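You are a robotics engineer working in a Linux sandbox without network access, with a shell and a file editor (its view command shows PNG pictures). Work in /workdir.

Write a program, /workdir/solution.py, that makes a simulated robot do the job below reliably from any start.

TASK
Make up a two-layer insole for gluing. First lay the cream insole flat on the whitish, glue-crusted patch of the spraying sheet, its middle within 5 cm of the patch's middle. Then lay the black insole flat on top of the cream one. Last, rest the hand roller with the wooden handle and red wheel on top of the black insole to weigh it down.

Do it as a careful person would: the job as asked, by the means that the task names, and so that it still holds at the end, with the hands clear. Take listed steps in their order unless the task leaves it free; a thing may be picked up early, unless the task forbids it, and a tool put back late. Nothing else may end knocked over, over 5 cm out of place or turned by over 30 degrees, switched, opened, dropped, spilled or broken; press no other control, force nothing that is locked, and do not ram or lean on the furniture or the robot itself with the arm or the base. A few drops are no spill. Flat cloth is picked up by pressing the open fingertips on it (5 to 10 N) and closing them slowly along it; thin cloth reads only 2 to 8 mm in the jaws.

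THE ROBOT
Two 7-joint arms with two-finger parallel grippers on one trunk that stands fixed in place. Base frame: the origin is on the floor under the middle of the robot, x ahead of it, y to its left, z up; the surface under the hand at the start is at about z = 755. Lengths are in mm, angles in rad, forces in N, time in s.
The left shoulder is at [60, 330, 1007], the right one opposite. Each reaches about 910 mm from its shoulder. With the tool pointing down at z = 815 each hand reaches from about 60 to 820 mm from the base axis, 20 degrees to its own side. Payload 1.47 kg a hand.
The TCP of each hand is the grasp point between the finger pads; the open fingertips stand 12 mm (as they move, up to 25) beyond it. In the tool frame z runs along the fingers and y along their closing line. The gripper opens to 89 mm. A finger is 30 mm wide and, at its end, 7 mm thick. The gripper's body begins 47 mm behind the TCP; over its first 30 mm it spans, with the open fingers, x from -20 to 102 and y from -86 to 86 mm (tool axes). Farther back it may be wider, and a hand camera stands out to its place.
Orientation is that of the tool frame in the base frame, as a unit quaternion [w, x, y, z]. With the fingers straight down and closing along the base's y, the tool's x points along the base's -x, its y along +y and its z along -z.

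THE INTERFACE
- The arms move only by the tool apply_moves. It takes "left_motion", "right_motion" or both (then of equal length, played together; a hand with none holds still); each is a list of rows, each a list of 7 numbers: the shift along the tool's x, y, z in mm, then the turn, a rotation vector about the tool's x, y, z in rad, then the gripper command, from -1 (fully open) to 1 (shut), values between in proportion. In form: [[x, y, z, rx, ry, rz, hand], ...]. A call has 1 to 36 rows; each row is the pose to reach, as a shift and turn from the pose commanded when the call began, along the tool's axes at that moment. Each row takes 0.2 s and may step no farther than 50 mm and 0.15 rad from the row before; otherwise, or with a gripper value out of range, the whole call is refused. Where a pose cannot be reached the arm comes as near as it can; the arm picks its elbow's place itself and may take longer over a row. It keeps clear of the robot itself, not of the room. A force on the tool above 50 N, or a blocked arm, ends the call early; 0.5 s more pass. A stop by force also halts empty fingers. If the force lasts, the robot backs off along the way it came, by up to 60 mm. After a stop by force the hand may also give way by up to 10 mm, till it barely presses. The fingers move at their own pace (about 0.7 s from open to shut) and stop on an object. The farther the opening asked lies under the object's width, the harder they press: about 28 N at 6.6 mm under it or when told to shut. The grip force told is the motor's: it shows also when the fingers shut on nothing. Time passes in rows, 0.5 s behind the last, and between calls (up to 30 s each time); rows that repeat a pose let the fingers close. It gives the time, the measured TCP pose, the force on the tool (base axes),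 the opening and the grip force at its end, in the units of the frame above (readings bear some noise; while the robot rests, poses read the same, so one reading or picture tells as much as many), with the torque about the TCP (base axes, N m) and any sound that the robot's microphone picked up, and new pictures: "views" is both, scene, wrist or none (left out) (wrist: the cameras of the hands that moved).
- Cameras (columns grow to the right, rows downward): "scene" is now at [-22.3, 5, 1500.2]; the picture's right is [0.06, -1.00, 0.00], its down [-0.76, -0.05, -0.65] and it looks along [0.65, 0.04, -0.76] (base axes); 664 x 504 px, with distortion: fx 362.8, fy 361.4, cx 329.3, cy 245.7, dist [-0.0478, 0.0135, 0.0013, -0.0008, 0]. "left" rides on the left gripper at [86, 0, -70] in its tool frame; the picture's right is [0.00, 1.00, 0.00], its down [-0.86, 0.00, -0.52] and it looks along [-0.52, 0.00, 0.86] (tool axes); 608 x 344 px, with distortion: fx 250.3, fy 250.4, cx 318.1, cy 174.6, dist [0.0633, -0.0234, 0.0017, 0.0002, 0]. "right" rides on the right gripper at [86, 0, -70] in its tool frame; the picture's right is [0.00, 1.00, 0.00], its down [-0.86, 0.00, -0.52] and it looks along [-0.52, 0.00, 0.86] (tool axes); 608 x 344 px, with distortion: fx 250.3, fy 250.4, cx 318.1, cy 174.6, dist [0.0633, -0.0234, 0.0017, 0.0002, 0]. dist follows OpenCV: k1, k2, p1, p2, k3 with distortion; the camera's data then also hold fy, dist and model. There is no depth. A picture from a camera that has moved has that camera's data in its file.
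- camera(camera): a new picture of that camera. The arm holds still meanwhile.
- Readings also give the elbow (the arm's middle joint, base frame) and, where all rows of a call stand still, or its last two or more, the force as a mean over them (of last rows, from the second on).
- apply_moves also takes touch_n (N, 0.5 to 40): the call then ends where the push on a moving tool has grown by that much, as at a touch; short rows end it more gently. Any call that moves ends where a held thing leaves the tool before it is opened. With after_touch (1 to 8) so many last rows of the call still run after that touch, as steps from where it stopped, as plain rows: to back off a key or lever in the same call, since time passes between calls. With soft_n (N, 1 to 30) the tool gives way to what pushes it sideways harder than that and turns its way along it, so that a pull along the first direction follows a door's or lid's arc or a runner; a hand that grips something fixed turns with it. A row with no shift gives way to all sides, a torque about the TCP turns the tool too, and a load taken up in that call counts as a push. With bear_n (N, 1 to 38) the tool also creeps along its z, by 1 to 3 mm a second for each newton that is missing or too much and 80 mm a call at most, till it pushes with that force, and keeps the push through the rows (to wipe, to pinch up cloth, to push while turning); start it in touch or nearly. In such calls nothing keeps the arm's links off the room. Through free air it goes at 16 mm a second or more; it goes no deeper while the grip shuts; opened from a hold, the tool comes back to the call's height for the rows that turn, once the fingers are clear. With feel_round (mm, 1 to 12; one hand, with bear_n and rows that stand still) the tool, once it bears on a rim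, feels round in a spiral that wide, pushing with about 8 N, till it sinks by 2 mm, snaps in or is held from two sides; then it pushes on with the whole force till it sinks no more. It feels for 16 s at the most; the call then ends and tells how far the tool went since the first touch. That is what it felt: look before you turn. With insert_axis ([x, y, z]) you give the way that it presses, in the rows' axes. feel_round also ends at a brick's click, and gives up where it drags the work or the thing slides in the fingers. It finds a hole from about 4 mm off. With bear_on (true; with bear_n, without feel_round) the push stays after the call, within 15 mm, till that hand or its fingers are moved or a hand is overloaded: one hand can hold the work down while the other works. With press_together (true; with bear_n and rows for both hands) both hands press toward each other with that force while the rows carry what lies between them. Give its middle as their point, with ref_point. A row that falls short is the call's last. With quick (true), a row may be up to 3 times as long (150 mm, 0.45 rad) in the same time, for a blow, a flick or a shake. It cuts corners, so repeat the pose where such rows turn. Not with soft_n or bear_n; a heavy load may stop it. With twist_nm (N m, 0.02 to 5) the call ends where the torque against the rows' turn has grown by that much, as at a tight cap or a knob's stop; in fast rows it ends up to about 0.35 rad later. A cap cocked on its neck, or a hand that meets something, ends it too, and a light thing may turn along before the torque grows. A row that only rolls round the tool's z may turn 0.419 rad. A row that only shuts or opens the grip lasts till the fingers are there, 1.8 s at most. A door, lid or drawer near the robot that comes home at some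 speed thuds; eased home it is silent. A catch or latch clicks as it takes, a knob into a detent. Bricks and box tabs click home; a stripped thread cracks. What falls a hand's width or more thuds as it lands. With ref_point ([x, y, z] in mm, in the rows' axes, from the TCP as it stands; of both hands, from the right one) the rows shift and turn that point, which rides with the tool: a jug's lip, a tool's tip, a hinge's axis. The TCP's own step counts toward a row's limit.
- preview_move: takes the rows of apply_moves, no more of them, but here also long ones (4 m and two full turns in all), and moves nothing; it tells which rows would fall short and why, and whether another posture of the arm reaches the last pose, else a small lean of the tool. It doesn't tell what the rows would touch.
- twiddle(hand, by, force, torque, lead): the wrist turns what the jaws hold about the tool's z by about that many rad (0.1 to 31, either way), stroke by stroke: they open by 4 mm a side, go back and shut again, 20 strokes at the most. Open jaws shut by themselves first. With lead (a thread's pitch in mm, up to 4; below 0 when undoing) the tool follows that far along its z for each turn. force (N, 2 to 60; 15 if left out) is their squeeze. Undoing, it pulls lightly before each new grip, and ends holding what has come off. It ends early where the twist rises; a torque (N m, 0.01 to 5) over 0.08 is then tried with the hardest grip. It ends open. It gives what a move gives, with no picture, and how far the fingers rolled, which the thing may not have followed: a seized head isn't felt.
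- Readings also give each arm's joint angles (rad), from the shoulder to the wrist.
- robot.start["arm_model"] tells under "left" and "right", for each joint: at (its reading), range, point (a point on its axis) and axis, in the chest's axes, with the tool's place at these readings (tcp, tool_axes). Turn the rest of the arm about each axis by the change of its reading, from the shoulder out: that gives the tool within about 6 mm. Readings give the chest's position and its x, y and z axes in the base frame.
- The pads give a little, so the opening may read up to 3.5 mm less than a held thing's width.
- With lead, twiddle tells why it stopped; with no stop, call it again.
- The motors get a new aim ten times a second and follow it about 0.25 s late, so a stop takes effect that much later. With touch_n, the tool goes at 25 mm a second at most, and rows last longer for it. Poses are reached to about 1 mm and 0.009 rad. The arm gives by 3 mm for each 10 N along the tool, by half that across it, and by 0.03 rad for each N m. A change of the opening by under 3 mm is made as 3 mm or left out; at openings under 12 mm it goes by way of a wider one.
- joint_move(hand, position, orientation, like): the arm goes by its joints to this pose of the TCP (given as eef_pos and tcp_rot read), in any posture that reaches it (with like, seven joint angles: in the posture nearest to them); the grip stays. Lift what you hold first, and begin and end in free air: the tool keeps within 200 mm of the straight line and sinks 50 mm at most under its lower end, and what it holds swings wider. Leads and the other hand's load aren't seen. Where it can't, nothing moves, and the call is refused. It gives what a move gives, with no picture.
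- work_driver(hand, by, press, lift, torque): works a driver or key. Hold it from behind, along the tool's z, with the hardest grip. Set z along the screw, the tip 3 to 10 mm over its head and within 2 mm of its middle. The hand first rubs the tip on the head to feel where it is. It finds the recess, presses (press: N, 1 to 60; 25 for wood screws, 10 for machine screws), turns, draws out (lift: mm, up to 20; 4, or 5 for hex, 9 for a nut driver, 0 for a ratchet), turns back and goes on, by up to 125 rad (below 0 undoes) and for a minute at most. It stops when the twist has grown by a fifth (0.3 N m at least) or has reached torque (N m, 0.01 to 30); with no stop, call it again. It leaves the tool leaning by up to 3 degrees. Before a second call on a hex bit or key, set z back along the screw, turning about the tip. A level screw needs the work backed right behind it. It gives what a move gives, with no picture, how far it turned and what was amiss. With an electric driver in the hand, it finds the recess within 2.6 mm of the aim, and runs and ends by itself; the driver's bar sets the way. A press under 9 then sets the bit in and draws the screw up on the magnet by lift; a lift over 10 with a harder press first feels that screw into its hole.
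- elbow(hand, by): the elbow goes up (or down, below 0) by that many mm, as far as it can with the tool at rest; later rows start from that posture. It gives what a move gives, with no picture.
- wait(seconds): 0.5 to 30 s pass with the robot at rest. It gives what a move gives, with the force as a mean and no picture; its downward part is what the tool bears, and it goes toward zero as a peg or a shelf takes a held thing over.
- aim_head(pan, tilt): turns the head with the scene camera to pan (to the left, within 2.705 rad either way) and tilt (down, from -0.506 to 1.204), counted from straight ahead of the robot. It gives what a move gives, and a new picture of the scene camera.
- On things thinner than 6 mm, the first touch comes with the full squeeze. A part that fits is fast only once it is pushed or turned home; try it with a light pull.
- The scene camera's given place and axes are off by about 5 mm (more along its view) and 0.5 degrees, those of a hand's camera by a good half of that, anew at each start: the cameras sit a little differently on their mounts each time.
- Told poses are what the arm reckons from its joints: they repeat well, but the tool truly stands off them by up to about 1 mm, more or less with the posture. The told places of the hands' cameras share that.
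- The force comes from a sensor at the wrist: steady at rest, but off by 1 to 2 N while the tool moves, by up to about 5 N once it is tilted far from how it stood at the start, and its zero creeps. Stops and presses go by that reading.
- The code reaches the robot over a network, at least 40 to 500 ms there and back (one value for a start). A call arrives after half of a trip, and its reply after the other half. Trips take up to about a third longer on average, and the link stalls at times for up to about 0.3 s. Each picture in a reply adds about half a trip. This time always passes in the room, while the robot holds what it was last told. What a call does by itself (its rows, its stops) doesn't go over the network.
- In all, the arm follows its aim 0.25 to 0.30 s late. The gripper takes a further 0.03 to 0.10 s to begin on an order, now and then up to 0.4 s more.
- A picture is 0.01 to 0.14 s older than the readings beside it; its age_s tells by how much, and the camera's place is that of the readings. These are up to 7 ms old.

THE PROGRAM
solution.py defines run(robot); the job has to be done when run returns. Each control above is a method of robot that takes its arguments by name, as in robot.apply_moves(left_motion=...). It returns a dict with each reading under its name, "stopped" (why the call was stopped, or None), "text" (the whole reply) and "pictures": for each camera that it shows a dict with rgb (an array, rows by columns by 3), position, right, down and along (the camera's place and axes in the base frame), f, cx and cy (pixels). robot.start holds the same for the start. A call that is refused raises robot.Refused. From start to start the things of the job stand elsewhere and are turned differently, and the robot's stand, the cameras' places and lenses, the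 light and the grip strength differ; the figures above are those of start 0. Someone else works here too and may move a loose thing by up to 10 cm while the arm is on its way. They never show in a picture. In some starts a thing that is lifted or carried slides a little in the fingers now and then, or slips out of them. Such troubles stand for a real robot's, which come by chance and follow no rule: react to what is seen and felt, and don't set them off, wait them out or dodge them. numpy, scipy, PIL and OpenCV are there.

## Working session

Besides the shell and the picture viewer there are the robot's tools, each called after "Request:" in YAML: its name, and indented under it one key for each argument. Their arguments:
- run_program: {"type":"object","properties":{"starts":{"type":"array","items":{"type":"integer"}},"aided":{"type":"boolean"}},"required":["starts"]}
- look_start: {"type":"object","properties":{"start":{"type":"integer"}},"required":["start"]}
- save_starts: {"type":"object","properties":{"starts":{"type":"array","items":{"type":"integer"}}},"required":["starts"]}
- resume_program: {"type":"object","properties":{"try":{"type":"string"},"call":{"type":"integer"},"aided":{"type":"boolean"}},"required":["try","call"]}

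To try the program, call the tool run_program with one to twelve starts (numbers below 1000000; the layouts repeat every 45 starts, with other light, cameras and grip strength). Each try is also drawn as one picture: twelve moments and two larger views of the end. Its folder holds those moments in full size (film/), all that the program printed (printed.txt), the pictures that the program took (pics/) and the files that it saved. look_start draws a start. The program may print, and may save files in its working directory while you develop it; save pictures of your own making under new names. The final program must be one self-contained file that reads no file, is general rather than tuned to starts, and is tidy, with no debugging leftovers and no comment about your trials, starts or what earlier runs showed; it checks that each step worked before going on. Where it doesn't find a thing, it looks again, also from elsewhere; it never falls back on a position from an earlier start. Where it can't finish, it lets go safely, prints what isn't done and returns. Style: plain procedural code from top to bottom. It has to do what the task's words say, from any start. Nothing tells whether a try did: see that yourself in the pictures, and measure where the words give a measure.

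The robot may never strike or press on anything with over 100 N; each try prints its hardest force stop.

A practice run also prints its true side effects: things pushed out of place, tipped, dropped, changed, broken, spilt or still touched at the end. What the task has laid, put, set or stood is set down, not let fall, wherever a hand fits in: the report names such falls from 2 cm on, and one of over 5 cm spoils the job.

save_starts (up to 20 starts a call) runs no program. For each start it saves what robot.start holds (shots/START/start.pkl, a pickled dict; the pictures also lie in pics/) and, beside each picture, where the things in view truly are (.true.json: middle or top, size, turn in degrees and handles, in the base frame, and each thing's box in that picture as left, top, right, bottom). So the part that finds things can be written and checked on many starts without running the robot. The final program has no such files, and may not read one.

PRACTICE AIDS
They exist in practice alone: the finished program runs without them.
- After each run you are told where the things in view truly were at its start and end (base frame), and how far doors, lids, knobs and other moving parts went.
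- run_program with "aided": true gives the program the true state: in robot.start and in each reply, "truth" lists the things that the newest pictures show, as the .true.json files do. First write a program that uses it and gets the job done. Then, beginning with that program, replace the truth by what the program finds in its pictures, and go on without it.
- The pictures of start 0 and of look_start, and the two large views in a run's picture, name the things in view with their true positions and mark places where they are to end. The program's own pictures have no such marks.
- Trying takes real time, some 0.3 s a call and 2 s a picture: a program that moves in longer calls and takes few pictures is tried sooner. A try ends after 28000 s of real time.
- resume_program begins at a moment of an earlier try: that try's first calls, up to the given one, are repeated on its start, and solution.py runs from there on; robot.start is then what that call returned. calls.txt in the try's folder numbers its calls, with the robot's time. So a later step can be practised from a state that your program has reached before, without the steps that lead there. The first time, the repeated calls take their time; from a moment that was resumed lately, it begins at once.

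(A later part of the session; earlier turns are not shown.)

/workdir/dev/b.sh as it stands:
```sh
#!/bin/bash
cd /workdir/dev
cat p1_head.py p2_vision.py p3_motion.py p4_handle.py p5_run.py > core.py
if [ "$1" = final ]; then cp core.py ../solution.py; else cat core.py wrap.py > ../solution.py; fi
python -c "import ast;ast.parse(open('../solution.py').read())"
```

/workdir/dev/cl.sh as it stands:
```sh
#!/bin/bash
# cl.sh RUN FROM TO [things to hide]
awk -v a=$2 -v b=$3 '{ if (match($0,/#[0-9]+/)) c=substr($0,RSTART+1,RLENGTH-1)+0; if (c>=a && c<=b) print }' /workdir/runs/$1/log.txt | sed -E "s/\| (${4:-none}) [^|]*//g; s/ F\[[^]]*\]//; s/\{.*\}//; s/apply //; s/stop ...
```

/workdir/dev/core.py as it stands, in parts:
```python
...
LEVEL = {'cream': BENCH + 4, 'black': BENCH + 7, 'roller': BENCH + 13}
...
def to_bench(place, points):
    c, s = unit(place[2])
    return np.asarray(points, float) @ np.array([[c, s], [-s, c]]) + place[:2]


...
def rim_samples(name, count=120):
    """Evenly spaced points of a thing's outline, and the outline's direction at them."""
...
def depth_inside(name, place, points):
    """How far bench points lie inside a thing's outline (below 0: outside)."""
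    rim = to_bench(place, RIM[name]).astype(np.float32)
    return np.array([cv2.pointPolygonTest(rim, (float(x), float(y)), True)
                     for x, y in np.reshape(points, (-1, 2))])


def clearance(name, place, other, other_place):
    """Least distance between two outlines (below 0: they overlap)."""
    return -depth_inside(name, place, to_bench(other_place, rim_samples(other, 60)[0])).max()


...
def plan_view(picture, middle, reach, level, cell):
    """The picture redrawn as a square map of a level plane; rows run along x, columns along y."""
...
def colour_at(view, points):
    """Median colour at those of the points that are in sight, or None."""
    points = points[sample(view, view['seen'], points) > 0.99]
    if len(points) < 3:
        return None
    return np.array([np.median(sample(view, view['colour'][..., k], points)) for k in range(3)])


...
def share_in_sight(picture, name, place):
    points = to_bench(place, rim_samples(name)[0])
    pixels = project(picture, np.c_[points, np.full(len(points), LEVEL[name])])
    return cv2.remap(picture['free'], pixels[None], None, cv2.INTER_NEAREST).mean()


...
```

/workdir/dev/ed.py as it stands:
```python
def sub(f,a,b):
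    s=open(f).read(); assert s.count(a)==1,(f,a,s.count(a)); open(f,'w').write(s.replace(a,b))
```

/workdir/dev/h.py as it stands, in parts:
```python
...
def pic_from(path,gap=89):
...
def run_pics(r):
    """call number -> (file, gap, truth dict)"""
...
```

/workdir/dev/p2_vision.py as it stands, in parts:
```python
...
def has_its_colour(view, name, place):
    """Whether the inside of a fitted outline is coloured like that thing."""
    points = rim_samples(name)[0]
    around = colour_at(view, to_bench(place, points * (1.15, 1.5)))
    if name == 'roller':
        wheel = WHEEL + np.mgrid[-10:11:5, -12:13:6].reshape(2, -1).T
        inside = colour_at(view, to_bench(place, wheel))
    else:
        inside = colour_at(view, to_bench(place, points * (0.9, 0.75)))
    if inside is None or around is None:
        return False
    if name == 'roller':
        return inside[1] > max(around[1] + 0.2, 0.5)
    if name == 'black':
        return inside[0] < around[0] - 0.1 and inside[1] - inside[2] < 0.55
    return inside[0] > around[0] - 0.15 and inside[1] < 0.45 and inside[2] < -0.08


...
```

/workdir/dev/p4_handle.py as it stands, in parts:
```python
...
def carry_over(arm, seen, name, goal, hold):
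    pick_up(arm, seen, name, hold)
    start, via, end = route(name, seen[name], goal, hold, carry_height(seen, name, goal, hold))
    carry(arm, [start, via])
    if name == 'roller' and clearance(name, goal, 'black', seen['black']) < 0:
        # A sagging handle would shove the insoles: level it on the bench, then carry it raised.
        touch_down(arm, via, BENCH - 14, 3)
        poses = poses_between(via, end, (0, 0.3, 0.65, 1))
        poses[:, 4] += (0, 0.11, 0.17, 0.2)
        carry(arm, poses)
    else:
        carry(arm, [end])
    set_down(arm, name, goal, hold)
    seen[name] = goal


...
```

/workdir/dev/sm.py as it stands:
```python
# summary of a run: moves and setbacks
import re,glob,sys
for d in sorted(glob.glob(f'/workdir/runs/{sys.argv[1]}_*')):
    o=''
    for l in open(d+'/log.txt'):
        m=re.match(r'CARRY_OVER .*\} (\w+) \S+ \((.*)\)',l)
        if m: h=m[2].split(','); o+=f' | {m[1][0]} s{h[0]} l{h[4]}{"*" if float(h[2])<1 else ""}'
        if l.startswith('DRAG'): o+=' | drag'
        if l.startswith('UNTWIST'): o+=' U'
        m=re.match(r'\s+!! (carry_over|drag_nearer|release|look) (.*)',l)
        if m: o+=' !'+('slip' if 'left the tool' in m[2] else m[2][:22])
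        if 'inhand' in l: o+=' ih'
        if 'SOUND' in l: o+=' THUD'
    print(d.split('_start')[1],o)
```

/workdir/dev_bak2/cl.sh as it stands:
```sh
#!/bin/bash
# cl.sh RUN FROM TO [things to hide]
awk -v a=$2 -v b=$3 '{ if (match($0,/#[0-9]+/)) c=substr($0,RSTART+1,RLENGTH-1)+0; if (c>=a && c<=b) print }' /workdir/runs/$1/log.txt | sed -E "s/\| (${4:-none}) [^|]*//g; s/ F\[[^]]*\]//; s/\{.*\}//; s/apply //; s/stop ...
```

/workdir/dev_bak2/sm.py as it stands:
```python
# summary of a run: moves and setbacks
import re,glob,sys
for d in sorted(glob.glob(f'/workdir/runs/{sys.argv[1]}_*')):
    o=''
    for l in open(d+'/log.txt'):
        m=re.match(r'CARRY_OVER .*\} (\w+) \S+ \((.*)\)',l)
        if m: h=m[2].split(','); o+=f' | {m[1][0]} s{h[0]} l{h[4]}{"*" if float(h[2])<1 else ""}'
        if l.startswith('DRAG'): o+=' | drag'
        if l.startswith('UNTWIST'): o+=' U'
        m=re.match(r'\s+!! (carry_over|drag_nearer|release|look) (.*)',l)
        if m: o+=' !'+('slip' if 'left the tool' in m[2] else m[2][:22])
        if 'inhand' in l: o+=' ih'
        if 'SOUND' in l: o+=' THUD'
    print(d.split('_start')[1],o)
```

```bash
cd /workdir/dev; python sm.py 016; ./cl.sh 016_start70 20 135 'roller|black' 150 | sed -E 's/ j\[.*\]//' | grep -v -E "^ +#[0-9]+ n[0-9]+ .*N *$|touch_down|feel_|RELEASE|OPEN_STEP|LET_GO|confirm (roller|black)" | head -120
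```

```text
47  U | c s-40.0 l0.50 ih | b s-43.0 l0.20* ih | b s-43.0 l0.62 !slip | b s-43.0 l0.62 ih | r s72.0 l0.20 U !slip U | r s72.0 l0.20 !slip | r s72.0 l0.20
51  U | c s-40.0 l0.50 ih | b s-43.0 l0.62 ih | r s72.0 l0.20
58  U | c s-40.0 l0.85 ih | b s-43.0 l0.00 !slip | b s-43.0 l0.85 ih | r s72.0 l0.20 !slip | r s72.0 l0.20
59  U | c s-40.0 l0.50 ih | b s-43.0 l0.20* ih | b s-43.0 l0.50 ih | r s72.0 l0.20 U
62  U | c s-40.0 l0.85 ih | b s-43.0 l0.00 ih | b s-43.0 l0.85 ih ih | r s72.0 l0.20
63  U | c s-40.0 l0.85 ih | b s-43.0 l0.74 !slip | b s-43.0 l0.85 ih | r s72.0 l0.20 !slip | r s72.0 l0.20 !slip | r s72.0 l0.20
64  U | c s-40.0 l0.85 ih | b s-43.0 l0.74 ih | r s72.0 l0.20
68  U | c s-40.0 l0.74 ih | b s-43.0 l0.62 ih | r s72.0 l0.20 !slip | r s72.0 l0.20
70  U | c s-40.0 l0.50 !slip | c s-40.0 l0.50 !it is not where it was | c s-40.0 l0.62 !it is not where it was | c s-40.0 l0.74 !it is not where it was | c s-40.0 l0.50 !it is not where it was | c s-40.0 l0.35 ih | b s-43.0 l0.50 !it is not where it was | b s-43.0 l0.50 !slip | b s-43.0 l0.50 ih | r s12.0 l0.20* !slip | r s72.0 l0.20 !slip | r s61.0 l0.00 | r s72.0 l0.20 | b s-43.0 l0.62 ih | r s72.0 l0.20
73  U | c s-40.0 l0.50 ih | b s-43.0 l0.00 ih | b s-43.0 l0.50 !slip | b s-43.0 l0.50 ih | r s72.0 l0.20
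    #20 PIC  | cream [696.0, 326.0, 755.0] -3.12 t1 [752.0, 758.0] 
   confirm cream -> (697.4,324.1,3.16) err (1.4,-1.9,0.0) q0.97 s0.56
    #22 n14 t67 [742.6, 322.1, 777.7] gap 76.7 0.1N STOP9 force
    #24 n15 t71 [742.5, 318.5, 779.3] gap 76.7 0.2N STOP8 force
   stand_fingers  -> (737.5,321.8,753.5,6.14,0.50,-0.02)  
    #27 PIC  | cream [696.0, 326.0, 755.0] -3.12 t1 [752.0, 758.0] 
   confirm cream -> (697.4,324.0,3.16) err (1.4,-2.0,0.2) q0.93 s0.47
   carry_height  -> 771.00  
    #30 n12 t84 [783.8, 206.9, 797.3] gap 47.5 0.0N STOP12 the held thing left the tool; the comma 
  !! carry_over STOP12 the held thing left the tool; the commanded pose is now the measured one
LOOK  (781.0,208.1,825.5,-0.41,0.50,-0.00) 300
    #34 PIC  | cream [738.0, 231.0, 756.0] 2.93 t0 [755.0, 758.0] 
   detect cream -> (738.7,228.3,2.93) err (0.7,-2.7,-0.1) 
CARRY_OVER   cream (773.0,146.3,2.89) (-40.0,3.00,2.98,62.0,0.50)
    #37 PIC  | cream [738.0, 231.0, 756.0] 2.93 t0 [755.0, 758.0] 
   confirm cream -> (740.6,228.0,2.93) err (2.6,-3.0,0.1) q0.94 s0.66
    #39 PIC  | cream [738.0, 231.0, 756.0] 2.93 t0 [755.0, 758.0] 
   confirm cream -> (740.5,228.3,2.93) err (2.5,-2.7,0.1) q0.94 s0.55
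    #41 n15 t105 [785.0, 216.1, 779.9] gap 76.7 0.4N STOP8 force
    #43 n14 t110 [783.6, 213.7, 779.8] gap 76.7 0.3N STOP8 force
   stand_fingers  -> (779.0,217.2,754.6,5.92,0.50,-0.00)  
    #46 PIC  | cream [738.0, 231.0, 756.0] 2.93 t0 [755.0, 758.0] 
   confirm cream -> None  q0.86 s0.48
  !! carry_over it is not where it was seen
LOOK  (778.3,218.0,825.6,-0.37,0.49,-0.00) 300
    #50 PIC  | cream [738.0, 231.0, 756.0] 2.93 t0 [755.0, 758.0] 
   detect cream -> (738.5,228.8,2.93) err (0.5,-2.2,-0.0) 
CARRY_OVER   cream (773.0,146.3,2.89) (-40.0,3.00,2.98,62.0,0.62)
    #53 PIC  | cream [738.0, 231.0, 756.0] 2.93 t0 [755.0, 758.0] 
   confirm cream -> (739.8,228.4,2.93) err (1.8,-2.6,0.1) q0.94 s0.61
    #55 PIC  | cream [738.0, 231.0, 756.0] 2.93 t0 [755.0, 758.0] 
   confirm cream -> (738.7,228.7,2.93) err (0.7,-2.3,0.1) q0.95 s0.53
    #57 n15 t133 [780.0, 217.1, 779.9] gap 76.7 0.0N STOP8 force
    #59 n14 t137 [779.2, 215.8, 780.0] gap 76.7 0.1N STOP7 force
   stand_fingers  -> (777.2,217.5,754.5,5.92,0.62,-0.00)  
    #62 PIC  | cream [738.0, 231.0, 756.0] 2.93 t0 [755.0, 758.0] 
   confirm cream -> None  q0.90 s0.47
  !! carry_over it is not where it was seen
LOOK  (777.4,217.0,825.2,-0.37,0.62,-0.00) 300
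    #66 PIC  | cream [738.0, 231.0, 756.0] 2.93 t0 [755.0, 758.0] 
   detect cream -> (738.7,228.6,2.93) err (0.7,-2.4,-0.0) 
CARRY_OVER   cream (773.0,146.3,2.89) (-40.0,3.00,2.98,62.0,0.74)
    #69 PIC  | cream [738.0, 231.0, 756.0] 2.93 t0 [755.0, 758.0] 
   confirm cream -> (739.3,228.6,2.93) err (1.3,-2.4,0.0) q0.94 s0.57
    #71 PIC  | cream [738.0, 231.0, 756.0] 2.93 t0 [755.0, 758.0] 
   confirm cream -> None  q0.94 s0.50
  !! carry_over it is not where it was seen
LOOK  (778.8,217.6,824.0,-0.37,0.74,0.00) 300
    #75 PIC  | cream [738.0, 231.0, 756.0] 2.93 t0 [755.0, 758.0] 
   detect cream -> (738.6,228.7,2.93) err (0.6,-2.3,-0.1) 
CARRY_OVER   cream (773.0,146.3,2.89) (-40.0,3.00,2.98,62.0,0.50)
    #78 PIC  | cream [738.0, 231.0, 756.0] 2.93 t0 [755.0, 758.0] 
   confirm cream -> (740.2,228.3,2.93) err (2.2,-2.7,0.1) q0.95 s0.66
    #80 PIC  | cream [738.0, 231.0, 756.0] 2.93 t0 [755.0, 758.0] 
   confirm cream -> (740.5,228.4,2.93) err (2.5,-2.6,0.0) q0.94 s0.55
    #82 n14 t176 [784.9, 216.7, 779.3] gap 76.7 0.2N STOP8 force
    #84 n14 t180 [783.6, 213.7, 779.8] gap 76.7 0.0N STOP8 force
   stand_fingers  -> (779.0,217.1,754.5,5.91,0.50,-0.00)  
    #87 PIC  | cream [738.0, 231.0, 756.0] 2.93 t0 [755.0, 758.0] 
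   confirm cream -> None  q0.86 s0.47
  !! carry_over it is not where it was seen
LOOK  (779.3,216.9,824.6,-0.37,0.50,0.00) 300
    #91 PIC  | cream [738.0, 231.0, 756.0] 2.93 t0 [755.0, 758.0] 
   detect cream -> (738.8,228.6,2.93) err (0.8,-2.4,-0.1) 
CARRY_OVER   cream (773.0,146.3,2.89) (-40.0,3.00,2.98,62.0,0.35)
    #94 PIC  | cream [738.0, 231.0, 756.0] 2.93 t0 [755.0, 758.0] 
   confirm cream -> (740.5,228.0,2.93) err (2.5,-3.0,-0.0) q0.95 s0.73
    #96 PIC  | cream [738.0, 231.0, 756.0] 2.93 t0 [755.0, 758.0] 
   confirm cream -> (740.5,228.2,2.93) err (2.5,-2.8,0.2) q0.95 s0.59
    #98 n15 t203 [786.8, 214.8, 778.2] gap 76.7 0.0N STOP8 force
    #100 n15 t207 [786.6, 212.2, 778.7] gap 76.7 0.1N STOP8 force
   stand_fingers  -> (779.0,217.1,754.5,5.92,0.35,-0.00)  
    #103 PIC  | cream [738.0, 231.0, 756.0] 2.93 t0 [755.0, 758.0] 
   confirm cream -> (741.0,228.6,2.93) err (3.0,-2.4,0.0) q0.89 s0.49
   carry_height  -> 771.00  
SET_DOWN  cream (773.0,146.3,2.89) (-40.0,3.00,2.98,62.0,0.35)
    #109 n16 t227 [817.6, 131.1, 781.3] gap 52.1 12.7N STOP10 force
    #110 PIC  | cream [770.0, 147.0, 757.0] 2.90 t0 [755.0, 758.0] 
   inhand (773.0,144.6,2.86) q0.90 s0.37
LOOK  (773.0,146.3,2.89) 300
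    #114 PIC  | cream [769.0, 147.0, 756.0] 2.88 t0 [755.0, 758.0] 
   confirm cream -> (769.5,144.2,2.88) err (0.5,-2.8,0.2) q0.93 s1.00
CARRY_OVER   black (769.5,144.2,2.88) (-43.0,3.30,2.98,67.0,0.50)
    #118 PIC  | cream [769.0, 147.0, 756.0] 2.88 t0 [755.0, 758.0] 
    #120 PIC  | cream [769.0, 147.0, 756.0] 2.88 t0 [755.0, 758.0] 
  !! carry_over it is not where it was seen
LOOK  (625.1,712.9,824.9,2.01,0.50,-0.00) 300
    #124 PIC  | cream [769.0, 147.0, 756.0] 2.88 t0 [755.0, 758.0] 
   detect black -> (614.2,706.4,5.28) err (1.2,-0.6,-0.3) 
CARRY_OVER   black (769.5,144.2,2.88) (-43.0,3.30,2.98,67.0,0.50)
    #127 PIC  | cream [769.0, 147.0, 756.0] 2.88 t0 [755.0, 758.0] 
    #129 PIC  | cream [769.0, 147.0, 756.0] 2.88 t0 [755.0, 758.0] 
    #131 n15 t278 [589.5, 753.6, 779.9] gap 82.1 0.2N STOP7 force
    #133 n14 t282 [591.5, 755.3, 780.0] gap 82.1 0.1N STOP7 force
   stand_fingers  -> (592.5,749.2,756.4,8.3,0.50,-0.00)  
```

```bash
cd /workdir/dev; cat > col.py <<'EOF'
from h import *
import sys
rows={'cream':[],'black':[]}
for d in sorted(glob.glob('/workdir/runs/01[346]_*')):
    r=os.path.basename(d)
    for c,(f,g,T) in run_pics(r).items():
        if c>170: break
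        p=None
        for n in ('cream','black'):
            if n not in T: continue
            if n=='cream' and 'black' in T and np.hypot(*(T['black'][:2]-T['cream'][:2]))<150: continue
            if 'roller' in T and np.hypot(*(T['roller'][:2]-T[n][:2]))<100: continue
            p=p or pic_from(f,g)
            if share_in_sight(p,n,T[n][:3])<0.3: continue
            v=plan_view(p,T[n],175,LEVEL[n],2); pts=rim_samples(n)[0]
            a=colour_at(v,to_bench(T[n][:3],pts*(1.15,1.5))); i=colour_at(v,to_bench(T[n][:3],pts*(0.9,0.75)))
            if a is None or i is None: continue
            rows[n].append((i[0]-a[0],i[1],i[2],i[1]-i[2],i[0],i[2]-a[2],int(r.split('start')[1]),c))
np.set_printoptions(precision=2,suppress=True,linewidth=150)
for n,a in rows.items():
    a=np.array(a); print(n,len(a)); print(np.percentile(a[:,:6],(0,1,5,50,95,99,100),axis=0))
    if n=='cream': print(a[np.argsort(a[:,0])[:8]]); print(a[np.argsort(-a[:,2])[:8]])
    else: print(a[np.argsort(-a[:,0])[:8]])
EOF
time python col.py
```

```text
cream 335
[[-0.29 -0.03 -0.31  0.09  4.2  -0.12]
 [-0.18 -0.02 -0.3   0.1   4.35 -0.11]
 [-0.03 -0.01 -0.26  0.12  4.51 -0.11]
 [ 0.35  0.1  -0.22  0.33  4.79  0.05]
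 [ 0.5   0.15 -0.13  0.39  5.    0.15]
 [ 0.57  0.17 -0.12  0.42  5.1   0.16]
 [ 0.66  0.17 -0.12  0.43  5.18  0.17]]
[[ -0.29   0.08  -0.26   0.34   4.43  -0.11  70.    62.  ]
 [ -0.21   0.08  -0.26   0.34   4.5   -0.11  70.    87.  ]
 [ -0.21   0.08  -0.26   0.34   4.45  -0.11  70.    46.  ]
 [ -0.19   0.1   -0.22   0.32   4.55  -0.1   47.    46.  ]
 [ -0.16   0.08  -0.26   0.33   4.59  -0.11  70.    71.  ]
 [ -0.14   0.08  -0.26   0.34   4.51  -0.11  70.   103.  ]
 [ -0.11   0.08  -0.25   0.33   4.6   -0.11  70.    55.  ]
 [ -0.08   0.14  -0.21   0.35   4.71  -0.11  65.    64.  ]]
[[ 0.51 -0.03 -0.12  0.09  4.86  0.14 61.   20.  ]
 [ 0.52 -0.03 -0.12  0.09  4.87  0.14 61.   20.  ]
 [ 0.35 -0.02 -0.12  0.1   4.9   0.14 61.   18.  ]
 [ 0.4  -0.02 -0.12  0.1   4.71  0.14 61.   27.  ]
 [ 0.35 -0.02 -0.12  0.1   4.91  0.14 61.   18.  ]
 [ 0.4  -0.02 -0.12  0.1   4.71  0.14 61.   27.  ]
 [ 0.03 -0.02 -0.12  0.11  4.95 -0.1  61.   46.  ]
 [ 0.25 -0.02 -0.12  0.11  4.88 -0.04 61.    7.  ]]
black 440
[[-1.12 -0.09 -0.15 -0.19  3.5   0.09]
 [-0.88 -0.09 -0.11 -0.18  3.53  0.1 ]
 [-0.87 -0.08 -0.06 -0.18  3.69  0.1 ]
 [-0.48  0.05 -0.01  0.06  3.98  0.36]
 [-0.42  0.12  0.09  0.14  4.18  0.38]
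 [-0.35  0.14  0.09  0.22  4.26  0.39]
 [-0.23  0.19  0.1   0.34  4.33  0.4 ]]
[[ -0.23   0.08  -0.04   0.12   4.01   0.36  58.    57.  ]
 [ -0.24   0.08  -0.05   0.14   4.07   0.33  47.    95.  ]
 [ -0.3    0.06   0.     0.06   4.11   0.36   0.    80.  ]
 [ -0.34   0.05  -0.01   0.06   4.05   0.36  47.   118.  ]
 [ -0.35   0.06   0.     0.05   3.95   0.37   0.    83.  ]
 [ -0.36  -0.01   0.    -0.01   4.02   0.35  68.     5.  ]
 [ -0.36   0.05   0.03   0.02   3.98   0.36  62.    43.  ]
 [ -0.36  -0.01   0.    -0.01   4.08   0.35  68.    13.  ]]
real	0m11.801s
user	0m10.563s
sys	0m0.780s
```

```bash
cd /workdir/dev; for s in 47 58 63 68 70; do echo == $s; awk '/CARRY_OVER.*\} roller/{on=1} on' ../runs/016_start$s/log.txt | awk '/carry_height/{p=1} /^RELEASE/{p=0} p&&/#/{print} /^LOOK/{q=1} q&&/PIC/{print; q=0}' | sed -E 's/ j\[.*\]//; s/apply //; s/stopped in row ([0-9]+) \(left hand\): /STOP\1 /; s/the force on the tool changed.*/force/; s/\| cream [^|]*//; s/the held thing left.*/SLIP/' | cut -c1-150 | head -42; done
```

```text
== 47
    #118 n3 t226 [453.2, 208.1, 801.7] F[0.3, 0.3, -2.2] gap 58.3 26.7N  
    #119 n36 t234 [427.9, 233.1, 800.6] F[0.3, 0.2, -1.9] gap 58.3 26.8N  
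    #120 n22 t236 [497.7, 204.1, 800.6] F[0.4, 0.0, -0.4] gap 46.7 0.1N STOP8 SLIP
    #126 PIC  | black [774.0, 102.0, 759.0] 2.86 t0 [758.0, 761.0] | roller [504.0, 210.0, 768.0] 2.91 t3 [750.0, 785.0]
    #137 n4 t266 [448.4, 225.6, 801.8] F[0.2, 0.4, -2.2] gap 58.3 26.7N  
    #138 n4 t267 [427.9, 232.6, 800.5] F[0.6, 0.1, -2.1] gap 58.3 26.8N  
    #139 n22 t270 [666.5, 137.4, 800.3] F[0.4, 0.2, -0.6] gap 47.7 0.0N STOP16 SLIP
    #143 PIC  | black [775.0, 102.0, 759.0] 2.84 t0 [758.0, 761.0] | roller [672.0, 139.0, 773.0] 2.84 t3 [755.0, 791.0]
    #154 n3 t294 [609.3, 156.6, 800.4] F[0.6, 0.1, -2.1] gap 58.3 27.4N  
    #155 n15 t298 [428.0, 232.8, 801.5] F[0.5, 0.3, -1.9] gap 58.3 27.2N  
    #156 n22 t303 [725.5, 112.4, 803.2] F[0.5, 0.2, -2.1] gap 58.3 27.1N  
    #157 n2 t304 [725.5, 114.9, 802.8] F[0.5, 0.1, -2.1] gap 58.3 27.2N  
    #158 n19 t307 [726.1, 115.1, 785.8] F[0.5, 0.2, 0.3] gap 58.3 26.8N STOP11 force
    #162 PIC  | black [775.0, 102.0, 759.0] 2.84 t0 [758.0, 761.0] | roller [788.0, 95.0, 774.0] 2.83 t0 [761.0, 788.0]
== 58
    #91 n3 t182 [452.4, 39.7, 801.1] F[0.1, 0.4, -1.7] gap 58.2 27.1N  
    #92 n36 t189 [422.7, 217.2, 800.0] F[0.1, -0.2, -1.4] gap 58.2 27.2N  
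    #93 n24 t192 [568.9, 154.4, 800.6] F[0.1, 0.1, 0.1] gap 47.7 0.0N STOP12 SLIP
    #97 PIC  | black [817.0, 51.0, 759.0] 2.81 t0 [758.0, 761.0] | roller [561.0, 163.0, 768.0] 2.83 t3 [750.0, 785.0]
    #108 n3 t215 [501.5, 186.1, 801.7] F[0.4, 0.2, -1.3] gap 58.2 26.8N  
    #109 n8 t217 [423.6, 218.1, 800.2] F[0.2, -0.2, -1.3] gap 58.2 26.6N  
    #110 n24 t223 [756.8, 70.6, 801.7] F[-0.1, 0.4, -1.5] gap 58.2 27.0N  
    #111 n2 t224 [756.9, 71.5, 802.0] F[0.1, -0.3, -1.0] gap 58.2 26.7N  
    #112 n19 t227 [758.2, 73.4, 784.2] F[0.2, -0.1, -1.1] gap 58.2 26.9N STOP12 force
    #116 PIC  | black [817.0, 51.0, 759.0] 2.81 t0 [758.0, 761.0] | roller [815.0, 48.0, 774.0] 2.76 t0 [761.0, 788.0]
== 63
    #93 n4 t178 [312.7, 65.1, 801.7] F[-0.1, 0.2, -1.8] gap 58.4 27.6N  
    #94 n18 t179 [330.9, 88.9, 801.3] F[0.2, -0.2, -0.3] gap 47.6 0.9N STOP5 SLIP
    #98 PIC  | black [781.0, 50.0, 759.0] 2.79 t0 [758.0, 761.0] | roller [387.0, 77.0, 764.0] 3.02 t0 [750.0, 777.0]
    #109 n3 t204 [320.7, 86.2, 801.9] F[-0.1, 0.5, -1.7] gap 58.4 27.0N  
    #110 n15 t208 [421.4, 211.1, 800.2] F[-0.7, -0.3, 0.0] gap 46.8 0.0N STOP15 SLIP
    #114 PIC  | black [781.0, 50.0, 759.0] 2.79 t0 [758.0, 761.0] | roller [477.0, 183.0, 767.0] 2.72 t3 [750.0, 785.0]
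    #125 n3 t230 [418.3, 210.0, 801.2] F[-0.2, 0.7, -1.8] gap 58.4 27.6N  
    #126 n2 t231 [421.2, 210.0, 801.2] F[-0.4, 0.3, -1.6] gap 58.4 27.3N  
    #127 n23 t236 [730.8, 67.1, 800.2] F[-0.4, 0.3, -1.8] gap 58.4 27.0N  
    #128 n2 t237 [730.9, 66.4, 800.8] F[-0.2, 0.3, -1.6] gap 58.4 26.2N  
    #129 n18 t240 [730.1, 67.1, 784.9] F[-0.3, 0.5, -1.0] gap 58.4 26.7N STOP11 force
    #133 PIC  | black [781.0, 50.0, 759.0] 2.79 t0 [758.0, 761.0] | roller [788.0, 40.0, 774.0] 2.72 t0 [761.0, 788.0]
== 68
    #73 n3 t153 [411.5, 87.8, 800.6] F[0.3, 0.5, -1.9] gap 58.4 27.5N  
    #74 n21 t157 [418.7, 152.3, 801.6] F[0.2, 0.4, -1.6] gap 58.4 28.0N  
    #75 n21 t161 [426.6, 204.2, 801.6] F[0.2, 1.5, 0.6] gap 48.0 2.0N STOP14 SLIP
    #79 PIC  | black [777.0, 98.0, 759.0] 2.83 t0 [758.0, 761.0] | roller [455.0, 144.0, 763.0] 2.06 t0 [750.0, 777.0]
    #90 n4 t186 [427.2, 197.5, 800.6] F[0.4, 0.6, -1.8] gap 58.4 27.5N  
    #91 n12 t189 [426.4, 230.0, 801.0] F[0.3, 0.3, -1.5] gap 58.4 27.6N  
    #92 n22 t194 [730.8, 111.6, 801.4] F[-0.1, 0.5, -1.0] gap 58.4 26.8N  
    #93 n2 t195 [730.2, 110.3, 801.2] F[0.1, 0.5, -1.4] gap 58.4 26.8N  
    #94 n19 t197 [729.6, 109.9, 785.8] F[-0.1, 0.5, -0.3] gap 58.4 26.3N STOP11 force
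    #98 PIC  | black [777.0, 98.0, 759.0] 2.83 t0 [758.0, 761.0] | roller [788.0, 88.0, 774.0] 2.78 t0 [760.0, 788.0]
== 70
    #178 n3 t387 [294.7, 82.0, 804.5] F[0.3, -0.5, -1.9] gap 19.7 22.2N  
    #179 n27 t392 [351.7, 166.2, 804.3] F[-0.4, -0.2, -0.7] gap 6.8 0.0N STOP21 SLIP
    #183 PIC  | black [767.0, 145.0, 759.0] 2.86 t0 [758.0, 761.0] | roller [322.0, 141.0, 764.0] 0.44 t0 [750.0, 777.0]
    #194 n4 t430 [376.4, 171.4, 801.1] F[0.5, -1.1, -0.2] gap 47.2 0.1N STOP4 SLIP
    #198 PIC  | black [767.0, 145.0, 759.0] 2.86 t0 [758.0, 761.0] | roller [324.0, 141.0, 763.0] 0.51 t0 [750.0, 777.0]
    #209 n3 t468 [372.4, 172.9, 798.9] F[0.1, -0.6, -1.9] gap 58.3 22.0N  
    #210 n35 t476 [422.4, 253.9, 798.3] F[0.1, -0.8, -1.7] gap 58.3 21.9N  
    #211 n21 t481 [716.8, 155.5, 797.8] F[0.5, -0.9, -1.2] gap 58.3 22.3N  
    #212 n2 t483 [716.8, 156.4, 798.8] F[0.1, -0.6, -0.5] gap 58.3 21.9N  
    #213 n19 t485 [717.7, 155.9, 784.4] F[0.6, -0.9, -0.2] gap 58.3 21.8N STOP9 force
    #217 PIC  | black [802.0, 133.0, 759.0] 2.84 t0 [758.0, 761.0] | roller [775.0, 136.0, 774.0] 2.84 t0 [761.0, 788.0]
    #228 n3 t514 [711.4, 155.2, 801.7] F[0.6, -0.3, -2.3] gap 58.3 22.6N  
    #229 n21 t519 [433.0, 255.9, 801.0] F[0.3, -0.5, -2.3] gap 58.3 23.0N  
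    #230 n3 t520 [407.4, 240.2, 800.4] F[0.6, -0.4, -2.2] gap 58.3 22.4N  
    #231 n2 t522 [407.0, 241.4, 800.3] F[0.2, -0.1, -2.5] gap 58.3 22.6N  
    #232 n18 t526 [407.6, 239.7, 774.5] F[0.2, -0.8, -0.1] gap 58.3 22.4N STOP15 force
    #236 PIC  | black [802.0, 134.0, 759.0] 2.84 t0 [758.0, 761.0] | roller [470.0, 226.0, 767.0] 2.93 t3 [750.0, 784.0]
    #250 n2 t563 [842.3, 115.7, 794.8] F[0.4, 0.3, -0.9] gap 56.7 11.4N  
    #251 n4 t565 [823.8, 128.7, 796.5] F[0.5, -0.1, -1.1] gap 56.7 11.7N  
    #252 n3 t566 [809.1, 136.7, 796.2] F[0.9, 0.0, -0.8] gap 56.7 11.7N  
    #253 n2 t568 [810.0, 137.1, 796.1] F[0.4, -0.1, -1.1] gap 56.7 11.5N  
    #254 n16 t570 [809.8, 137.5, 784.8] F[1.2, 0.0, 0.0] gap 56.7 12.2N STOP9 force
    #255 PIC  | black [766.0, 150.0, 759.0] 2.91 t0 [758.0, 761.0] | roller [470.0, 226.0, 767.0] 2.93 t3 [750.0, 784.0]
    #259 PIC  | black [766.0, 150.0, 759.0] 2.93 t0 [758.0, 761.0] | roller [470.0, 226.0, 767.0] 2.93 t3 [750.0, 784.0]
    #270 n4 t603 [411.6, 240.0, 801.0] F[0.2, -0.8, -2.6] gap 58.3 22.3N  
    #271 n4 t605 [432.3, 253.8, 801.3] F[1.0, -0.6, -2.1] gap 58.3 22.7N  
    #272 n20 t610 [716.5, 158.7, 800.6] F[0.7, -0.2, -2.0] gap 58.3 23.2N  
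    #273 n2 t611 [715.9, 157.3, 801.3] F[0.6, -0.1, -2.2] gap 58.3 22.7N  
    #274 n19 t614 [715.2, 157.8, 785.1] F[0.7, -0.4, -2.2] gap 58.3 21.9N STOP10 force
    #278 PIC  | black [766.0, 150.0, 759.0] 2.93 t0 [758.0, 761.0] | roller [776.0, 141.0, 774.0] 2.88 t0 [760.0, 788.0]
```

```bash
cd /workdir/dev; cat > e4.py <<'EOF'
from ed import sub
sub('p4_handle.py','''clearance(name, goal, 'black', seen['black']) < 0:''','''depth_inside('black', seen['black'], goal[:2])[0] > 0:''')
sub('p2_vision.py','''    return inside[0] > around[0] - 0.15 and inside[1] < 0.45 and inside[2] < -0.08
''','''    stands_out = inside[0] > around[0] - 0.15 or inside[2] < around[2] - 0.05
    return stands_out and inside[1] < 0.45 and inside[2] < 0
''')
EOF
python e4.py; ./b.sh; cat ev2.py ev3.py
```

```text
# all candidates in wide views: true ones and false ones
from h import *
import sys,pickle
from multiprocessing import Pool
def job(a):
    r,c=a; f,g,T=run_pics(r)[c]; p=pic_from(f,g); out=[]
    if p['position'][2]<1000: return out
    for n in TOP_DOWN:
        vis=share_in_sight(p,n,T[n]) if n in T else 0
        found=False
        for guess in rough_places(ground_view(p,LEVEL[n]),n):
            pl,q,s,v=fit_outline(p,n,guess,LEVEL[n]); col=bool(has_its_colour(v,n,pl))
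            true=n in T and mismatch(n,pl,T[n])<18
            out.append((r,c,n,true,q,s,col,vis,pl,mismatch(n,pl,T[n]) if n in T else 999))
        out.append((r,c,n,None,0,0,0,vis,None,0))
        if n in T: blank_out(p,n,T[n])
    return out
if __name__=='__main__':
    jobs=[]
    for d in sorted(sum([glob.glob(f'/workdir/runs/{a}*') for a in sys.argv[1:]],[])):
        r=os.path.basename(d); jobs+=[(r,c) for c in run_pics(r) if c<140]
    with Pool(2) as P: res=sum(P.map(job,jobs),[])
    pickle.dump(res,open('ev2.pkl','wb'))
import pickle,numpy as np
np.set_printoptions(legacy='1.25')
res=pickle.load(open('ev2.pkl','rb'))
for n in ('roller','black','cream'):
    R=[x for x in res if x[2]==n]; ls=0.6 if n=='roller' else 0.45; th=0.58 if n=='roller' else 0.83
    pics={}
    for x in R: pics.setdefault(x[:2],[]).append(x)
    print(n,len(pics))
    for k,v in pics.items():
        ok=[x for x in v if x[3] is not None and x[4]>th and x[5]>ls and x[6]]
        best=max(ok,key=lambda x:x[4]*np.sqrt(x[5])) if ok else None
        if best and not best[3]: print('  FALSE',k,'q%.2f s%.2f vis%.2f'%(best[4],best[5],best[7]),best[8].round(1),round(best[9]))
        if not best and v[0][7]>0.6: print('  MISS',k,'vis%.2f'%v[0][7],[(round(x[4],2),round(x[5],2),x[6]) for x in v if x[3]])
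    F=sorted([x for x in R if x[3]==False and x[6] and x[5]>ls and x[9]>60],key=lambda x:-x[4])[:5]
    print('  top false',[(x[0][9:],x[1],round(x[4],2),round(x[5],2)) for x in F])
    F=sorted([x for x in R if x[3] and x[7]>0.6],key=lambda x:x[4])[:5]
    print('  low true',[(x[0][9:],x[1],round(x[4],2),round(x[5],2)) for x in F])
```

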